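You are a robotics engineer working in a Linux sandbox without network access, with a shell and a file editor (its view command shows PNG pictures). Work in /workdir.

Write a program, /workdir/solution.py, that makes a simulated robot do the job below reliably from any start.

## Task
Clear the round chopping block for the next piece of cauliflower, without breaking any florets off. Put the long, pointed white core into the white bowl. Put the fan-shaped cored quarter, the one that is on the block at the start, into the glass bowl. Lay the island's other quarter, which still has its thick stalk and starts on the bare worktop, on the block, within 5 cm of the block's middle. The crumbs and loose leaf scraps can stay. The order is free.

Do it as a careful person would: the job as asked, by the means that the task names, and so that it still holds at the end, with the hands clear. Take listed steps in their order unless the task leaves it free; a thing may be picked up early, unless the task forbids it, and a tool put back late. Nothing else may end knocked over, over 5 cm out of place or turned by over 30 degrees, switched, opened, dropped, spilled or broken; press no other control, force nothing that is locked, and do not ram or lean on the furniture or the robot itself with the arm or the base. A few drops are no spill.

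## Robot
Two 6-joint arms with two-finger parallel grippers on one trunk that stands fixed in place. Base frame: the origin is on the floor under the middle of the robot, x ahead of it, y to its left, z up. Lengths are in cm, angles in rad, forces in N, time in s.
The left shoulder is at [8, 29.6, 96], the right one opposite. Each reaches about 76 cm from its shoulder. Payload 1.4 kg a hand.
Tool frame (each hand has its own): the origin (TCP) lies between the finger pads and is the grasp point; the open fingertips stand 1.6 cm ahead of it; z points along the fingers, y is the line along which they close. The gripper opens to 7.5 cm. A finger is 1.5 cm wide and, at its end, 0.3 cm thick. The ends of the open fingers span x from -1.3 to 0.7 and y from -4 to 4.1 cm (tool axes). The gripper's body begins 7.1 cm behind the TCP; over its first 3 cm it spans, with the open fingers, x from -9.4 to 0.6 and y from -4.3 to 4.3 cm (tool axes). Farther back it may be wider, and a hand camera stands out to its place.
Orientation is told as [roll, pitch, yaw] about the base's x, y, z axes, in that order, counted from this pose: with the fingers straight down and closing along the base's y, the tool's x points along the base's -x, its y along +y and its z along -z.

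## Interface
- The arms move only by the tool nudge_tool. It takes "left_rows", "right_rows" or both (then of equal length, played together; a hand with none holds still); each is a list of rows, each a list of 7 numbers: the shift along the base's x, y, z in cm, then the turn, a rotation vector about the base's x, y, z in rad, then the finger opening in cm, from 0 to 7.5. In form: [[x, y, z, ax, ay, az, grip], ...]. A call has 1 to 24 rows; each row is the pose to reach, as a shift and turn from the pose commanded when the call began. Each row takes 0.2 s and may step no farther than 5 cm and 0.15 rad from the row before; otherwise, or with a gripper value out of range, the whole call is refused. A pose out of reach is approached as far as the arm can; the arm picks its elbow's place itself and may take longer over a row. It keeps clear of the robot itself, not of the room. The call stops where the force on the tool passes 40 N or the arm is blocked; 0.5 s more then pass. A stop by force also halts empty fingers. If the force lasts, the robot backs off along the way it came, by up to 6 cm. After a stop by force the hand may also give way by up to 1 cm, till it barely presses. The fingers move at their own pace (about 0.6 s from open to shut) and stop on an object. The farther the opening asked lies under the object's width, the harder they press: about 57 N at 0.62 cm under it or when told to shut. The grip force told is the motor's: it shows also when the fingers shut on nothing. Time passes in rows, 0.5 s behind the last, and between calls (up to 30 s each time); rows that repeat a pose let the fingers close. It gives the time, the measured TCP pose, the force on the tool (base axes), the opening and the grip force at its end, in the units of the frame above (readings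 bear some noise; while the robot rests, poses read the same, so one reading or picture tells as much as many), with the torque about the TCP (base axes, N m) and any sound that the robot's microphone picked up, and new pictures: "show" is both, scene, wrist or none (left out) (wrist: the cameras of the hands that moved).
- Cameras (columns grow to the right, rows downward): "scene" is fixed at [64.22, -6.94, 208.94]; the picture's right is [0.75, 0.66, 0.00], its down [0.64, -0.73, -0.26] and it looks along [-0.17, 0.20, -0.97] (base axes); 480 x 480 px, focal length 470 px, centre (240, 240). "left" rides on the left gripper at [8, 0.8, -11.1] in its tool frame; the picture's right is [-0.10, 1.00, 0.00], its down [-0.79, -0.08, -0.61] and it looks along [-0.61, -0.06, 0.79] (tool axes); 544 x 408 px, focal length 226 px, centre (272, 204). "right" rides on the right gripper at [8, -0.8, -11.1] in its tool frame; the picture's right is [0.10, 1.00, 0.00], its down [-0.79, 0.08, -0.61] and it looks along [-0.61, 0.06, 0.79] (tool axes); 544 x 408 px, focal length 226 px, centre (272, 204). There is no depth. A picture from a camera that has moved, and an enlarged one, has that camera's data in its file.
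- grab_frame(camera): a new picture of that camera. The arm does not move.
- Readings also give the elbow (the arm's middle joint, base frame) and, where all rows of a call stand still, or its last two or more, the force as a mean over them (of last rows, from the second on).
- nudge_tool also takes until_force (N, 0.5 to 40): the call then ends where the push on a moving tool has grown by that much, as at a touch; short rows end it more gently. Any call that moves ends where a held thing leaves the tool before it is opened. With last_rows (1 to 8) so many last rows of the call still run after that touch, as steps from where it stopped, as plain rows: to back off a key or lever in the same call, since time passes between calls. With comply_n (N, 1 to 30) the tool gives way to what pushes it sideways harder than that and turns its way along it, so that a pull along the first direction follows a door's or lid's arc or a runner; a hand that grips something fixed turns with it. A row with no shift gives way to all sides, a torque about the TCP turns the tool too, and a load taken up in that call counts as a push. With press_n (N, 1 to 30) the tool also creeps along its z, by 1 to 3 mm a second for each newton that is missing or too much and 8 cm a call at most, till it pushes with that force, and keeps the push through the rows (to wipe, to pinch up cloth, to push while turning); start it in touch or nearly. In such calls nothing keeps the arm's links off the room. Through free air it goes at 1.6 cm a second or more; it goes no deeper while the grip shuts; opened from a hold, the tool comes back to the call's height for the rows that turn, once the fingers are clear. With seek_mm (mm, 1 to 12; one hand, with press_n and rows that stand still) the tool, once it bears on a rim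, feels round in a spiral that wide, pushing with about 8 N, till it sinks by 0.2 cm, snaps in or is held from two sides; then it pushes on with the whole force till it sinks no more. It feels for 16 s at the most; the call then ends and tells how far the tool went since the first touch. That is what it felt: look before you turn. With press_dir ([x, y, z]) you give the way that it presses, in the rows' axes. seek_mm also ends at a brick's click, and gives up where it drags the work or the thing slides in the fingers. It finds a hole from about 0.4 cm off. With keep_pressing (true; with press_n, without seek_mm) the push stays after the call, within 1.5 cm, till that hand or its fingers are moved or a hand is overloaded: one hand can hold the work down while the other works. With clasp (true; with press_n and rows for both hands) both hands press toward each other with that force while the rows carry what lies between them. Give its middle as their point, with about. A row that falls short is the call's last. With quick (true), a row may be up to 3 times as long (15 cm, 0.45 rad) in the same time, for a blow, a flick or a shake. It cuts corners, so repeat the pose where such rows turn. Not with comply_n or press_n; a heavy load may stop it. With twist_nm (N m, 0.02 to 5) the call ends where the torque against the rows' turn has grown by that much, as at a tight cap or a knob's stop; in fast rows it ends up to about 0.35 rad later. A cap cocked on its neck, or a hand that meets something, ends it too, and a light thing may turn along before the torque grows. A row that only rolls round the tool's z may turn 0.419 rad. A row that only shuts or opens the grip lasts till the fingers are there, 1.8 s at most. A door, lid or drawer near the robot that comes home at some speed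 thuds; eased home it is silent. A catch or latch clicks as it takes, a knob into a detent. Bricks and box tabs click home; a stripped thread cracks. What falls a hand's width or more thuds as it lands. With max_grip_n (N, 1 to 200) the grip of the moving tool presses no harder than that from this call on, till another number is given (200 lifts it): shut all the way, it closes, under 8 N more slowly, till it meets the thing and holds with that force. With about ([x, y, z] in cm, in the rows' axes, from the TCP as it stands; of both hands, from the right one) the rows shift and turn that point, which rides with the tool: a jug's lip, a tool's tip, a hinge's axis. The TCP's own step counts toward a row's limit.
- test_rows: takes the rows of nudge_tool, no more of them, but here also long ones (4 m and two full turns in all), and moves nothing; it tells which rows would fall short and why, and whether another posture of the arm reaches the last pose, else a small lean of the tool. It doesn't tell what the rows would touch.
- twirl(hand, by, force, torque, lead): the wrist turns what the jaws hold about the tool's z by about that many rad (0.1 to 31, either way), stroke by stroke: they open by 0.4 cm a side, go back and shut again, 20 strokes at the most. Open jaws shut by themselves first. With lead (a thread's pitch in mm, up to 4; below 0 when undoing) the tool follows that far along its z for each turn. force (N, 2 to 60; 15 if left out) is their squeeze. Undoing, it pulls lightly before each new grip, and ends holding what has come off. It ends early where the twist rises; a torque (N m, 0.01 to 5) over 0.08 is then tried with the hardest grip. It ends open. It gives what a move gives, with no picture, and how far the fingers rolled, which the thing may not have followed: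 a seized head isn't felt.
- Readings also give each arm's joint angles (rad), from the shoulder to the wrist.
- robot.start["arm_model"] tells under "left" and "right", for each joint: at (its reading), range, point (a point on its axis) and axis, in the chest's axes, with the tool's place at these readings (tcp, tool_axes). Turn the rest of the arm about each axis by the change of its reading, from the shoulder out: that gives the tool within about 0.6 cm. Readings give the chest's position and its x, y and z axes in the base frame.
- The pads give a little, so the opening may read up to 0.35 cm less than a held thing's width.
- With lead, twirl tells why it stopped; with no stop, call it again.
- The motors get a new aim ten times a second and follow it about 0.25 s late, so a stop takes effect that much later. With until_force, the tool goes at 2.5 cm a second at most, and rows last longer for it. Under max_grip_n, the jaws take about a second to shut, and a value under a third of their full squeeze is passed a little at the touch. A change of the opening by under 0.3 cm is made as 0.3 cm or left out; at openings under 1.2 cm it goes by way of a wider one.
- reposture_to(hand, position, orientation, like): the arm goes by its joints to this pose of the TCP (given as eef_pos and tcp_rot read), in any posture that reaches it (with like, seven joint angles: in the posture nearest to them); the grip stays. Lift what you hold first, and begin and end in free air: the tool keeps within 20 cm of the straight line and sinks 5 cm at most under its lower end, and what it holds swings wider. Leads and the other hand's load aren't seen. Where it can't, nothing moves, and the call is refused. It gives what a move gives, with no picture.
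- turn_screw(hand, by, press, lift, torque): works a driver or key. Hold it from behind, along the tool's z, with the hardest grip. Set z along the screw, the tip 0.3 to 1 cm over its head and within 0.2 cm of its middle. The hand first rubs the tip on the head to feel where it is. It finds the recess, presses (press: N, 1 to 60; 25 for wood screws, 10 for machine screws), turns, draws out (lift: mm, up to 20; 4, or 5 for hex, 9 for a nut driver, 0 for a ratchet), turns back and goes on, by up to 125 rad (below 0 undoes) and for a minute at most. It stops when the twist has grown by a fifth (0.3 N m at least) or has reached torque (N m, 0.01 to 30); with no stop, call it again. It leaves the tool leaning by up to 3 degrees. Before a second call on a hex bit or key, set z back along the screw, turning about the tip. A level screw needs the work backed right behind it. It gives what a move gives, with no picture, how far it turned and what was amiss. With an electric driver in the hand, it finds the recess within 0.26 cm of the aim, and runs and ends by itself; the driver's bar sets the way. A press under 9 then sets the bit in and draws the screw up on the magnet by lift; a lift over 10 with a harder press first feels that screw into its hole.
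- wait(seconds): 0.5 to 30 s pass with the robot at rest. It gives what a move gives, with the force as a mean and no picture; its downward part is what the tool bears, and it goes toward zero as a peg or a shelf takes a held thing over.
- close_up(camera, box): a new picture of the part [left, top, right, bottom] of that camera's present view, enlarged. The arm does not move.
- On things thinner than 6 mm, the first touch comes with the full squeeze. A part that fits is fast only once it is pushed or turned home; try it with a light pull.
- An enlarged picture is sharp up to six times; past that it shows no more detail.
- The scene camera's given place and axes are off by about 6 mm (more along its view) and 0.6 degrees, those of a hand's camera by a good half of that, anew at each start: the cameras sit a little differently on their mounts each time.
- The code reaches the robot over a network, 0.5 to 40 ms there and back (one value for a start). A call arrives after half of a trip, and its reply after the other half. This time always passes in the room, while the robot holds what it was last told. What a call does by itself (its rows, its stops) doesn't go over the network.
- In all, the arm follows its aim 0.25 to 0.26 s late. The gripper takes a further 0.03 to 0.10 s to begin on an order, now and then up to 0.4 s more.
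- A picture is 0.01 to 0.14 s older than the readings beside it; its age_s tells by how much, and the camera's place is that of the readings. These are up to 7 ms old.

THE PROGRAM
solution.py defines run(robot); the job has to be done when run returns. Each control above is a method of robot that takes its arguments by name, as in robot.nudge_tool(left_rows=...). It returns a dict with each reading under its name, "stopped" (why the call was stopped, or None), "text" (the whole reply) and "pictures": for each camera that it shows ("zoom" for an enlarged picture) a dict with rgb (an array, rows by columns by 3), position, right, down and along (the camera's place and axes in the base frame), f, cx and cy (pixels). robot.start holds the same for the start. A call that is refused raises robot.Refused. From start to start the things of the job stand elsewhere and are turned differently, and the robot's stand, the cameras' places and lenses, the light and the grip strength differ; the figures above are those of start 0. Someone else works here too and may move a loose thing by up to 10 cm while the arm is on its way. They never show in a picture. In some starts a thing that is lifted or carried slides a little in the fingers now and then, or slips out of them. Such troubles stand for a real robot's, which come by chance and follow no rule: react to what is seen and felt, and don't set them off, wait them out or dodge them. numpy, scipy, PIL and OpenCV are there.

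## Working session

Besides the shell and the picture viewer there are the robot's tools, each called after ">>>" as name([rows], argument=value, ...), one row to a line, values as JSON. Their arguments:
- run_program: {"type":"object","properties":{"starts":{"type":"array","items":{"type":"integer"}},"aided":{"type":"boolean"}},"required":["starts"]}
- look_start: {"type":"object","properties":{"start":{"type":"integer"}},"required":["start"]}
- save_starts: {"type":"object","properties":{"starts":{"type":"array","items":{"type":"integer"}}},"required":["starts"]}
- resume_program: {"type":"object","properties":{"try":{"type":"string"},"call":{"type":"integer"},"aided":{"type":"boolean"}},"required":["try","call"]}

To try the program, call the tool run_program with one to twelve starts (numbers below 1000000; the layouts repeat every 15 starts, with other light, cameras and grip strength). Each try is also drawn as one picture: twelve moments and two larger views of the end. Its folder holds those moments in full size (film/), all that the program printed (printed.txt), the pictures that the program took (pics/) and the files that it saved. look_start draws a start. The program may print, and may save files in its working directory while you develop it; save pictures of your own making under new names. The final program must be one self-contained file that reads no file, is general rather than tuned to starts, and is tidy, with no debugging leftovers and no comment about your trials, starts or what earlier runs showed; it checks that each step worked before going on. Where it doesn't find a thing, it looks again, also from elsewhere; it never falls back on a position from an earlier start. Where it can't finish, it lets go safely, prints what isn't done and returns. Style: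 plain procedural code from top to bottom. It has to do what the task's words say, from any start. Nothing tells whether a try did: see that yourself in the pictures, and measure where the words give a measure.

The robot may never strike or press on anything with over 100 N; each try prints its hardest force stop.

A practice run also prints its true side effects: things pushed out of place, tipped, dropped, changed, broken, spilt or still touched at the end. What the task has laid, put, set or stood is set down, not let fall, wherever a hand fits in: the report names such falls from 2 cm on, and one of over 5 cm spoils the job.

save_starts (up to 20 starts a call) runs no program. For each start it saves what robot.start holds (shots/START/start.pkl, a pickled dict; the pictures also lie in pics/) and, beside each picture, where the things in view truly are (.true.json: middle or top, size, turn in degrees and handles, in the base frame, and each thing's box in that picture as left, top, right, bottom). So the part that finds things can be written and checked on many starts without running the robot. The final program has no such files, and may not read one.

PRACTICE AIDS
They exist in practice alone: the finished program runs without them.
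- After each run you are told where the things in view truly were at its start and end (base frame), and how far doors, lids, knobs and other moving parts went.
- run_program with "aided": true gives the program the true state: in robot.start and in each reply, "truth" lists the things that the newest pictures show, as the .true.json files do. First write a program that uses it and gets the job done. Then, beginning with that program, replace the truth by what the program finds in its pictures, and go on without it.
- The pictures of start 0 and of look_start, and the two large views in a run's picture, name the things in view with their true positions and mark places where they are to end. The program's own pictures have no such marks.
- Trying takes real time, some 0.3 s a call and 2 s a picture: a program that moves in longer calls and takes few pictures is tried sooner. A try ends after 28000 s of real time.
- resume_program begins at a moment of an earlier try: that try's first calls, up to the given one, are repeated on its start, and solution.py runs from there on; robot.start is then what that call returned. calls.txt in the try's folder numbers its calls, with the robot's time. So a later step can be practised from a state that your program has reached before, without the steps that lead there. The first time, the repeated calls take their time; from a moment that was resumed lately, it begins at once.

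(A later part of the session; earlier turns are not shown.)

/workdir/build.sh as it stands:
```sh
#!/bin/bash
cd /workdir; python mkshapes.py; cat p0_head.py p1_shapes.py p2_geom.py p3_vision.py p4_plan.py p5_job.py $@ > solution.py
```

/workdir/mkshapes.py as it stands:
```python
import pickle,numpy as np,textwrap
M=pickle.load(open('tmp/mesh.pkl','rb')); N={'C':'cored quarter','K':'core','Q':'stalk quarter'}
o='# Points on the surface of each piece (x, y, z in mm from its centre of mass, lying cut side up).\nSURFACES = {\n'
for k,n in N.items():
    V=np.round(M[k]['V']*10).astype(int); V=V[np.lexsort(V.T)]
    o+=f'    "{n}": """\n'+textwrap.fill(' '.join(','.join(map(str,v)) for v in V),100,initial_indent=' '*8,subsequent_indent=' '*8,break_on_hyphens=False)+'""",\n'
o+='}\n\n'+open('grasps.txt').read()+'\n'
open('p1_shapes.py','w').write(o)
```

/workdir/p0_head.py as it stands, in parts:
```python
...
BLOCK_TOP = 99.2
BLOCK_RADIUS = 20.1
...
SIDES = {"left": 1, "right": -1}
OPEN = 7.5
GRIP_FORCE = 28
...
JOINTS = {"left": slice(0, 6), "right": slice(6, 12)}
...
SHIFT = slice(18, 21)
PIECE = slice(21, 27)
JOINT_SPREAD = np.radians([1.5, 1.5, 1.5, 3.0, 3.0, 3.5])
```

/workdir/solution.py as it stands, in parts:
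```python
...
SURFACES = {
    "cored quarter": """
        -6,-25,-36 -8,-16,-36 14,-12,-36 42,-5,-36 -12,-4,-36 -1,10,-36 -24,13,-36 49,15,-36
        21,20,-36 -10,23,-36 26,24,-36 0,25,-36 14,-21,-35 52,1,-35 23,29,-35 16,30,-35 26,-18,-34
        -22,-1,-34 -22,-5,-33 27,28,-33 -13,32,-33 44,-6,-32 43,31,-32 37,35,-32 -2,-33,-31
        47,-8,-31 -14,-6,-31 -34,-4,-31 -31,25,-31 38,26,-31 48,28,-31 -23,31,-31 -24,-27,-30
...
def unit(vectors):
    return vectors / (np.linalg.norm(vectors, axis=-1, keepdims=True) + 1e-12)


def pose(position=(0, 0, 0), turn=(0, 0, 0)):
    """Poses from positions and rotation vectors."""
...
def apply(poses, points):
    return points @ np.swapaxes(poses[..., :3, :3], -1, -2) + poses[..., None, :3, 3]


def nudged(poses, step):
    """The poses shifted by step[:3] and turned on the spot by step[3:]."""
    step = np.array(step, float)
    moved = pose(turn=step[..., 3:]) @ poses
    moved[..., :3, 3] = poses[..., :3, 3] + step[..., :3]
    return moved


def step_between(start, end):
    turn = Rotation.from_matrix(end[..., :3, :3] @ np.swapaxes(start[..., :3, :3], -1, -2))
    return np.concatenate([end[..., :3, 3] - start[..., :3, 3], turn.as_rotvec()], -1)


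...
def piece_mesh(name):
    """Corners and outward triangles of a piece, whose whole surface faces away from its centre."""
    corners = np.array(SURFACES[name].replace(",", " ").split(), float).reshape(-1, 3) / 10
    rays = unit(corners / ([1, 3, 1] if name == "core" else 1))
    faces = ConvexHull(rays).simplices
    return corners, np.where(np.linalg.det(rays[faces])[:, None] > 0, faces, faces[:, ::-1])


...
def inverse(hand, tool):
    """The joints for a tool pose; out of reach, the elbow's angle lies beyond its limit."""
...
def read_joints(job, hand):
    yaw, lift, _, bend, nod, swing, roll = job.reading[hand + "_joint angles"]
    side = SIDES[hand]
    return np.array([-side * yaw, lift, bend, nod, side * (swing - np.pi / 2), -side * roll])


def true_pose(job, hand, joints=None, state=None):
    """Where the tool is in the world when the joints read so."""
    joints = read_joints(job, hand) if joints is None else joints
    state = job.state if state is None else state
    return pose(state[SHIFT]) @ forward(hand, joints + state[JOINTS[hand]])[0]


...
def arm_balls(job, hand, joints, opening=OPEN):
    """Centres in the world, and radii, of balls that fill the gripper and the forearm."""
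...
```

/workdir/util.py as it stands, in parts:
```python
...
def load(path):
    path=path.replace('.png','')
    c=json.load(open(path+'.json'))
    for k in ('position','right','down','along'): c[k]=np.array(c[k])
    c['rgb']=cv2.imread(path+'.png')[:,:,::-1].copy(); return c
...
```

```bash
cd /workdir; cat > p3_vision.py <<'E'

# ---------------------------------------------------------------- fitting outlines

def camera_pose(picture):
    axes = np.column_stack([picture["right"], picture["down"], picture["along"]])
    return pose(picture["position"], Rotation.from_matrix(axes).as_rotvec())


def pixels(picture, points):
    """Where points, given in the camera's frame, show in the picture."""
    return picture["f"] * points[..., :2] / np.maximum(points[..., 2:], 1) + [picture["cx"] - 0.5, picture["cy"] - 0.5]


def sample(image, places):
    flat = places.reshape(len(places), -1, 2).astype(np.float32)
    return cv2.remap(image, flat, None, cv2.INTER_LINEAR, borderMode=cv2.BORDER_REPLICATE).reshape(places.shape[:-1])


def log_colours(picture):
    return np.moveaxis(np.log(picture["rgb"].astype(np.float32) + 12), -1, 0)


def paleness(picture):
    """High on cauliflower, low on wood and in the dark."""
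    red, green, blue = log_colours(picture)
    return 0.6 * blue + 0.8 * green - red


def outline(picture, mesh, placed, screens=np.zeros((0, 4)), count=130):
    """Points along the outline of a mesh that is placed in the camera's frame, with their outward
    normals in the picture. Screens are balls that may hide it."""
    corners = apply(placed, mesh[0])
    flat = pixels(picture, corners)
    faces = mesh[1][np.linalg.det(corners[mesh[1]]) < 0]
    starts, ends = faces.ravel(), np.roll(faces, -1, 1).ravel()
    rim = ~np.isin(starts * len(corners) + ends, ends * len(corners) + starts)
    starts, ends = starts[rim], ends[rim]
    along = flat[ends] - flat[starts]
    lengths = np.r_[0, np.cumsum(np.linalg.norm(along, axis=1))]
    marks = np.interp((np.arange(count) + 0.5) / count * lengths[-1], lengths, np.arange(len(lengths)))
    edge, share = np.minimum(marks.astype(int), len(starts) - 1), (marks % 1)[:, None]
    points = corners[starts[edge]] * (1 - share) + corners[ends[edge]] * share
    normals = unit(along[edge, ::-1] * [-1, 1])
    places = pixels(picture, points)
    height, width = picture["rgb"].shape[:2]
    covered = np.zeros((height, width), np.float32)
    for triangle in np.int32(np.clip(flat[faces], -5000, 5000) * 8):
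        cv2.fillConvexPoly(covered, triangle, 1, shift=3)
    seen = sample(covered, places + 2.5 * normals) < 0.5
    seen &= ((places > 4) & (places < [width - 5, height - 5])).all(1)
    reach = unit(points) @ screens[:, :3].T
    aside = (screens[:, :3] ** 2).sum(1) - reach ** 2
    before = (reach > 2) & (reach < np.linalg.norm(points, axis=1)[:, None])
    seen &= ~(before & (aside < np.maximum(screens[:, 3], 0.7) ** 2)).any(1)
    return points[seen], normals[seen]


def contrast(image, places, normals, gap):
    """From 0 to 1: how clearly the image falls off along the normals at these places."""
    drop = np.maximum(sample(image, places - gap * normals) - sample(image, places + gap * normals), 0)
    return drop / (drop + 0.1)


def pixel_rates(picture, points, centre):
    """How the points' pixels move with a step of the thing that they belong to."""
    steps = np.concatenate([np.tile(np.eye(3), (len(points), 1, 1)), np.cross(np.eye(3), (points - centre)[:, None])], 1)
    return (pixels(picture, points[:, None] + 1e-3 * steps) - pixels(picture, points)[:, None]) * 1e3


def refine(picture, image, mesh, placed, expected, prior, screens):
    """Draws the outline onto the nearest edges of the image. Returns the pose, its covariance and
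    the share of the outline that then lies on an edge."""
    for window in (0.6, 0.45, 0.3, 0.22, 0.16, 0.16):
        points, normals = outline(picture, mesh, placed, screens)
        if len(points) < 25:
            return placed, prior, 0
        scale = picture["f"] / placed[2, 3]
        offsets = np.linspace(-2, 2, 41) * window
        places = pixels(picture, points)[:, None] + scale * offsets[:, None] * normals[:, None]
        strength = contrast(image, places, normals[:, None], max(1.2, 0.08 * scale))
        best = (strength / (1 - strength) * np.exp(-(offsets / window) ** 2 / 3)).argmax(1)
        misses, strength = offsets[best], strength[np.arange(len(best)), best]
        weights = strength ** 2 / (1 + (1.5 * misses / window) ** 2) ** 2 / 0.15 ** 2
        rates = (pixel_rates(picture, points, placed[:3, 3]) * normals[:, None]).sum(-1) / scale
        covariance = np.linalg.inv(np.linalg.inv(prior) + rates.T * weights @ rates)
        pull = rates.T @ (weights * misses) - np.linalg.solve(prior, step_between(expected, placed))
        placed = nudged(placed, covariance @ pull)
    return placed, covariance, np.mean((strength > 0.33) & (np.abs(misses) < 0.2))


def fit(picture, image, mesh, expected, prior, screens):
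    """Tries many poses that the prior allows and refines the most promising ones."""
    points, normals = outline(picture, mesh, expected, screens)
    if len(points) < 25:
        return expected, prior, 0
    scale = picture["f"] / expected[2, 3]
    draws = np.random.default_rng(0).normal(size=(12000, 6))
    steps = 1.2 * draws @ np.linalg.cholesky(prior).T
    moves = np.tensordot(steps, pixel_rates(picture, points, expected[:3, 3]), (1, 1))
    soft = cv2.GaussianBlur(image, (0, 0), 0.15 * scale)
    scores = contrast(soft, pixels(picture, points) + moves, normals, 0.3 * scale).mean(1) - 0.002 * (draws ** 2).sum(1)
    results = []
    for _ in range(3):
        best = scores.argmax()
        results.append(refine(picture, image, mesh, nudged(expected, steps[best]), expected, prior, screens))
        scores[np.abs(moves - moves[best]).mean((1, 2)) < 0.4 * scale] -= 1
    return max(results, key=lambda result: result[2])


def screens_for(job, view, name):
    """Balls for the arms and the other pieces, in the frame of a camera."""
    balls = [np.column_stack(arm_balls(job, hand, read_joints(job, hand), job.reading[hand + "_width"])) for hand in SIDES]
    balls += [np.column_stack([apply(placed, 0.87 * job.meshes[other][0]), np.ones(len(job.meshes[other][0]))])
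              for other, placed in job.pieces.items() if other != name]
    balls = np.vstack(balls)
    return np.column_stack([apply(np.linalg.inv(view), balls[:, :3]), balls[:, 3]])


# ---------------------------------------------------------------- the scene camera

def from_above(picture, image, height, margin=0):
    """The image redrawn on a level plane over the reach of the arms, and the places of its cells."""
    x, y = np.meshgrid(np.arange(22 - margin, 100 + margin, CELL), np.arange(-80 - margin, 80 + margin, CELL), indexing="ij")
    places = np.dstack([x, y, np.full_like(x, height)])
    source = pixels(picture, apply(np.linalg.inv(camera_pose(picture)), places)).astype(np.float32)
    return cv2.remap(image, source, None, cv2.INTER_LINEAR, borderValue=np.nan), places[..., :2]


def find_circle(picture, name):
    """The middle of the block or of a bowl, by the change of colour across its rim; None if unseen."""
    height, radius, gap, least, response = {
        "block": (BLOCK_TOP, BLOCK_RADIUS, 0.6, 0.35, lambda inner, on, outer: (inner - outer) / 0.25),
        "white bowl": (100.5, 10.25, 0.8, 0.45, lambda inner, on, outer: (outer - inner) / 0.4),
        "glass bowl": (100.8, 9.9, 0.9, 0.19, lambda inner, on, outer: (np.minimum(inner, outer) - on) / 0.2)}[name]
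    red, _, blue = log_colours(picture)
    border = int((radius + gap) / CELL) + 2
    brown, places = from_above(picture, cv2.GaussianBlur(red - blue, (0, 0), 0.6), height, border * CELL)
    rows, columns = np.array(brown.shape) - 2 * border
    score = 0
    for angle in np.linspace(0, 2 * np.pi, 72, endpoint=False):
        corners = border + np.outer([radius - gap, radius, radius + gap], [np.cos(angle), np.sin(angle)]) / CELL
        bands = [brown[i:i + rows, j:j + columns] for i, j in np.round(corners).astype(int)]
        score = score + np.nan_to_num(np.clip(response(*bands), 0, 1)) / 72
    score = cv2.GaussianBlur(score, (0, 0), 1.5)
    i, j = np.unravel_index(score.argmax(), score.shape)
    return places[i + border, j + border] if score[i, j] > least else None
E
sed -i 's/^OPEN = 7.5/CELL = 0.3\nOPEN = 7.5/' p0_head.py; ./build.sh
cat > vis.py <<'E'
def overlay(picture,mesh,poses,screens=np.zeros((0,4)),text='',size=408):
    im=np.ascontiguousarray(picture['rgb'][:,:,::-1]).copy()
    for T,col in zip(poses,((255,120,0),(0,0,255))):
        p,n=outline(picture,mesh,T,screens,200)
        for u in pixels(picture,p): cv2.circle(im,tuple(np.int32(u*8)),9,col,-1,cv2.LINE_AA,3)
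    cv2.putText(im,text,(4,20),0,.7,(0,255,0),2); return im
def sheet(ims,path,cols=4,w=400):
    ims=[cv2.resize(i,(w,int(w*i.shape[0]/i.shape[1])),interpolation=cv2.INTER_AREA) for i in ims]; H=max(i.shape[0] for i in ims)
    ims=[cv2.copyMakeBorder(i,0,H-i.shape[0],0,0,0) for i in ims]
    while len(ims)%cols: ims.append(ims[0]*0)
    cv2.imwrite(path,np.vstack([np.hstack(ims[i:i+cols]) for i in range(0,len(ims),cols)]))
E
cat > t5.py <<'E'
from solution import *
exec(open('vis.py').read())
import pickle,time
log=pickle.load(open('runs/007_start13/log.pkl','rb')); print(log[0][:2],list(log[0][2])[:5],list(log[0][3]))
M=pickle.load(open('tmp/mesh.pkl','rb')); N={'C':'cored quarter','K':'core','Q':'stalk quarter'}
job=SimpleNamespace(state=np.zeros(27),meshes={n:piece_mesh(n) for n in SURFACES},pieces={N[k]:pose(M[k]['com']) for k in N})
ims=[]
for h,k,r,full,zoom in log:
    job.reading=r; name=N[k]; view=camera_pose(full); q=read_joints(job,h); mount=np.linalg.inv(true_pose(job,h))@view
    def rel(x): return np.linalg.inv(true_pose(job,h,state=x)@mount)@nudged(job.pieces[name],x[PIECE])
    sd=np.zeros(27); sd[JOINTS[h]]=JOINT_SPREAD; sd[SHIFT]=[1,1,.3]; sd[PIECE]=[.2,.2,.15,.03,.03,.03]
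    T=rel(job.state); H=np.array([step_between(T,rel(1e-4*e)) for e in np.eye(27)]).T/1e-4; S=H@np.diag(sd**2)@H.T
    t0=time.time(); sc=screens_for(job,view,name)
    F,cov,share=fit(full,paleness(full),job.meshes[name],T,S,sc)
    x=np.diag(sd**2)@H.T@np.linalg.solve(S,step_between(T,F))
    print(h,k,'%.2f'%share,np.degrees(x[JOINTS[h]]).round(1),np.sqrt(np.diag(cov)).round(2),round(time.time()-t0,2))
    ims.append(overlay(full,job.meshes[name],[T,F],sc,f'{len(ims)} {h[0]}{k} {share:.2f}'))
sheet(ims[::2],'tmp/a.png',4,400)
E
python t5.py | awk 'NR%2==0||NR==1'
```

```text
('left', 'C') ['position', 'right', 'down', 'along', 'f'] ['position', 'right', 'down', 'along', 'f', 'cx', 'cy', 'age_s', 'rgb']Traceback (most recent call last):
  File "/workdir/t5.py", line 9, in <module>
    job.reading=r; name=N[k]; view=camera_pose(full); q=read_joints(job,h); mount=np.linalg.inv(true_pose(job,h))@view
                                                        ~~~~~~~~~~~^^^^^^^
  File "/workdir/solution.py", line 211, in read_joints
    yaw, lift, _, bend, nod, swing, roll = job.reading[hand + "_joint angles"]
                                           ~~~~~~~~~~~^^^^^^^^^^^^^^^^^^^^^^^^
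KeyError: 'left_joint angles'
```

View /workdir/tmp/a.png

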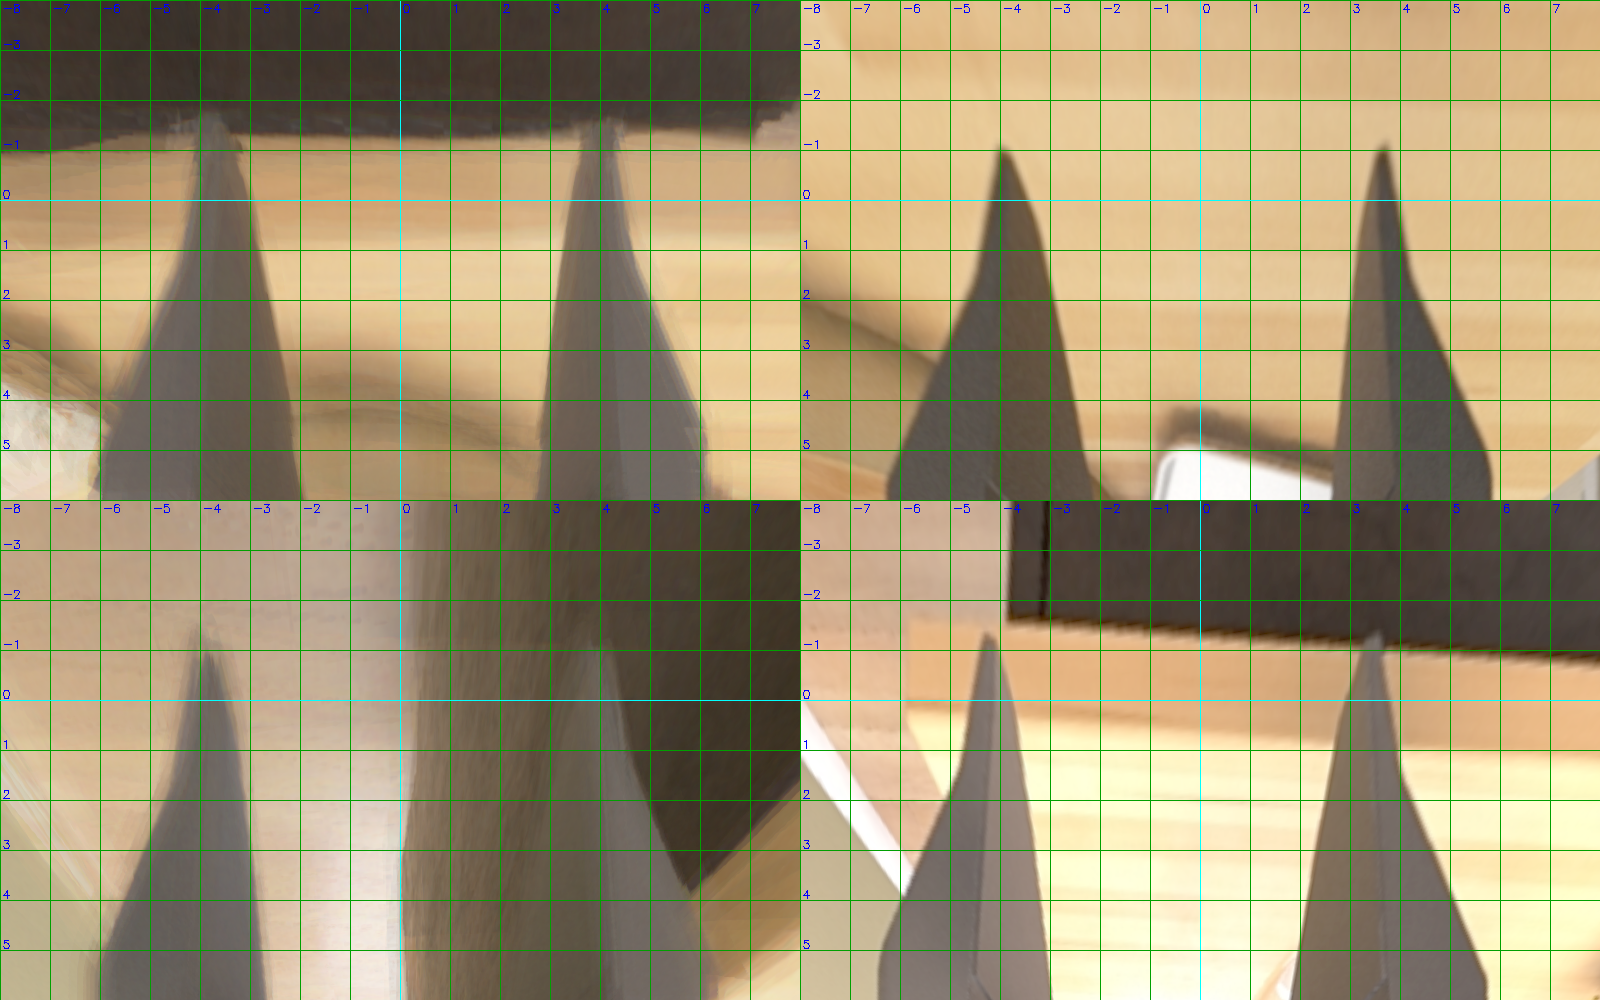

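```bash
cd /workdir; cat > t5.py <<'E'
from solution import *
exec(open('vis.py').read())
import pickle,time
log=pickle.load(open('runs/007_start13/log.pkl','rb')); print(log[0][2]['f'],log[0][3]['f'],list(log[0][4]))
M=pickle.load(open('tmp/mesh.pkl','rb')); N={'C':'cored quarter','K':'core','Q':'stalk quarter'}
st=pickle.load(open('shots/13/start.pkl','rb'))
job=SimpleNamespace(state=np.zeros(27),meshes={n:piece_mesh(n) for n in SURFACES},pieces={N[k]:pose(M[k]['com']) for k in N},reading=st)
mounts={h:np.linalg.inv(true_pose(job,h))@camera_pose(st['pictures'][h]) for h in SIDES}
ims=[]
for h,k,full,zoom,r in log[::2]:
    name=N[k]; view=camera_pose(full); mount=mounts[h]; q=inverse(h,view@np.linalg.inv(mount)); s=SIDES[h]
    job.reading=dict(st); job.reading[h+'_joint angles']=[-s*q[0],q[1],0,q[2],q[3],np.pi/2+s*q[4],-s*q[5]]
    def rel(x): return np.linalg.inv(true_pose(job,h,state=x)@mount)@nudged(job.pieces[name],x[PIECE])
    sd=np.zeros(27); sd[JOINTS[h]]=JOINT_SPREAD; sd[SHIFT]=[1,1,.3]; sd[PIECE]=[.2,.2,.15,.03,.03,.03]
    T=rel(job.state); H=np.array([step_between(T,rel(1e-4*e)) for e in np.eye(27)]).T/1e-4; S=H@np.diag(sd**2)@H.T
    t0=time.time(); sc=screens_for(job,view,name)
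    F,cov,share=fit(full,paleness(full),job.meshes[name],T,S,sc)
    x=np.diag(sd**2)@H.T@np.linalg.solve(S,step_between(T,F))
    print(h,k,'%.2f'%share,np.degrees(x[JOINTS[h]]).round(1),np.sqrt(np.diag(cov)).round(2),round(time.time()-t0,2))
    ims.append(overlay(full,job.meshes[name],[T,F],sc,f'{len(ims)} {h[0]}{k} {share:.2f}'))
sheet(ims,'tmp/a.png',4,400)
E
python t5.py
```

```text
225.7 489.8 ['left_eef_pos', 'left_tcp_rot', 'left_contact_force', 'left_torque', 'left_width', 'left_grip_force', 'left_joint angles', 'left_elbow', "left joints allow a turn about the tool's z of"]
left C 0.73 [ 0.3  1.3  0.5 -0.4 -1.3 -3.9] [0.06 0.11 0.23 0.03 0.03 0.02] 0.1
left Q 0.96 [-0.2  0.1  0.  -0.2 -1.2  0.2] [0.05 0.1  0.11 0.03 0.02 0.02] 0.06
left Q 0.99 [-0.2 -0.  -0.  -0.2 -0.8  0.7] [0.06 0.09 0.13 0.01 0.01 0.02] 0.07
left K 1.00 [ 0.2  0.3  0.1 -0.2  0.1 -0.5] [0.1  0.15 0.24 0.01 0.01 0.02] 0.05
left C 0.82 [-0.3  0.  -0.2 -0.  -0.2  0.8] [0.06 0.12 0.17 0.03 0.03 0.02] 0.07
left Q 0.91 [-0.4  0.   0.1  0.4 -1.   0.2] [0.05 0.11 0.17 0.02 0.02 0.01] 0.07
left Q 0.96 [ 0.1  0.1  0.4  0.8 -0.4 -0.2] [0.11 0.07 0.18 0.02 0.02 0.01] 0.06
left C 0.94 [-0.   0.1  0.3  0.2 -0.8 -0.3] [0.04 0.07 0.14 0.02 0.02 0.01] 0.08
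left C 0.86 [-0.1 -0.   0.1  0.4 -0.8  0.4] [0.05 0.09 0.16 0.02 0.02 0.02] 0.07
left K 1.00 [-0.1  0.1  0.1 -0.2 -0.4 -0.1] [0.21 0.17 0.26 0.03 0.02 0.02] 0.06
left C 0.97 [-0.1 -0.2 -0.2  0.2 -0.2  0.1] [0.06 0.05 0.09 0.02 0.01 0.01] 0.09
left C 0.99 [-0.1 -0.  -0.1 -0.2 -0.6  0.1] [0.04 0.09 0.13 0.02 0.02 0.01] 0.06
left Q 0.98 [ 0.1 -0.2 -0.3  0.  -0.8 -0.4] [0.06 0.06 0.1  0.02 0.01 0.01] 0.07
left K 0.90 [-0.6  0.1 -0.  -0.4 -1.3 -0.3] [0.15 0.16 0.38 0.03 0.03 0.02] 0.06
left K 0.96 [-0.2 -0.1  0.  -0.2 -0.9 -1.1] [0.07 0.13 0.28 0.03 0.02 0.02] 0.06
left C 0.88 [ 0.1 -0.2 -0.1  0.2 -0.6 -0.6] [0.11 0.09 0.14 0.01 0.02 0.02] 0.06
left C 0.84 [ 0.1  0.   0.3  0.6 -1.   0.9] [0.1  0.06 0.15 0.02 0.02 0.01] 0.06
left Q 0.81 [ 0.5 -0.2  0.1  1.5  0.   0.4] [0.06 0.12 0.2  0.02 0.03 0.02] 0.06
left C 0.84 [-0.1 -0.2  0.1  0.7 -0.2  0.6] [0.09 0.08 0.16 0.02 0.02 0.02] 0.07
right Q 0.88 [ 0.5  0.4 -0.1 -0.1 -1.8 -4.7] [0.05 0.08 0.14 0.02 0.02 0.01] 0.07
right Q 0.97 [ 0.4  1.   0.4 -1.2 -1.5 -4.4] [0.07 0.11 0.17 0.02 0.02 0.01] 0.07
right C 1.00 [ 0.5  0.8  0.3 -0.9 -1.2 -4.9] [0.06 0.07 0.15 0.02 0.01 0.01] 0.06
right C 1.00 [ 0.8  0.3  0.  -0.5 -1.7 -5.2] [0.07 0.07 0.12 0.01 0.02 0.02] 0.06
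right Q 0.98 [ 0.7  1.   0.3 -1.8 -2.5 -3.7] [0.14 0.1  0.16 0.02 0.02 0.02] 0.06
```

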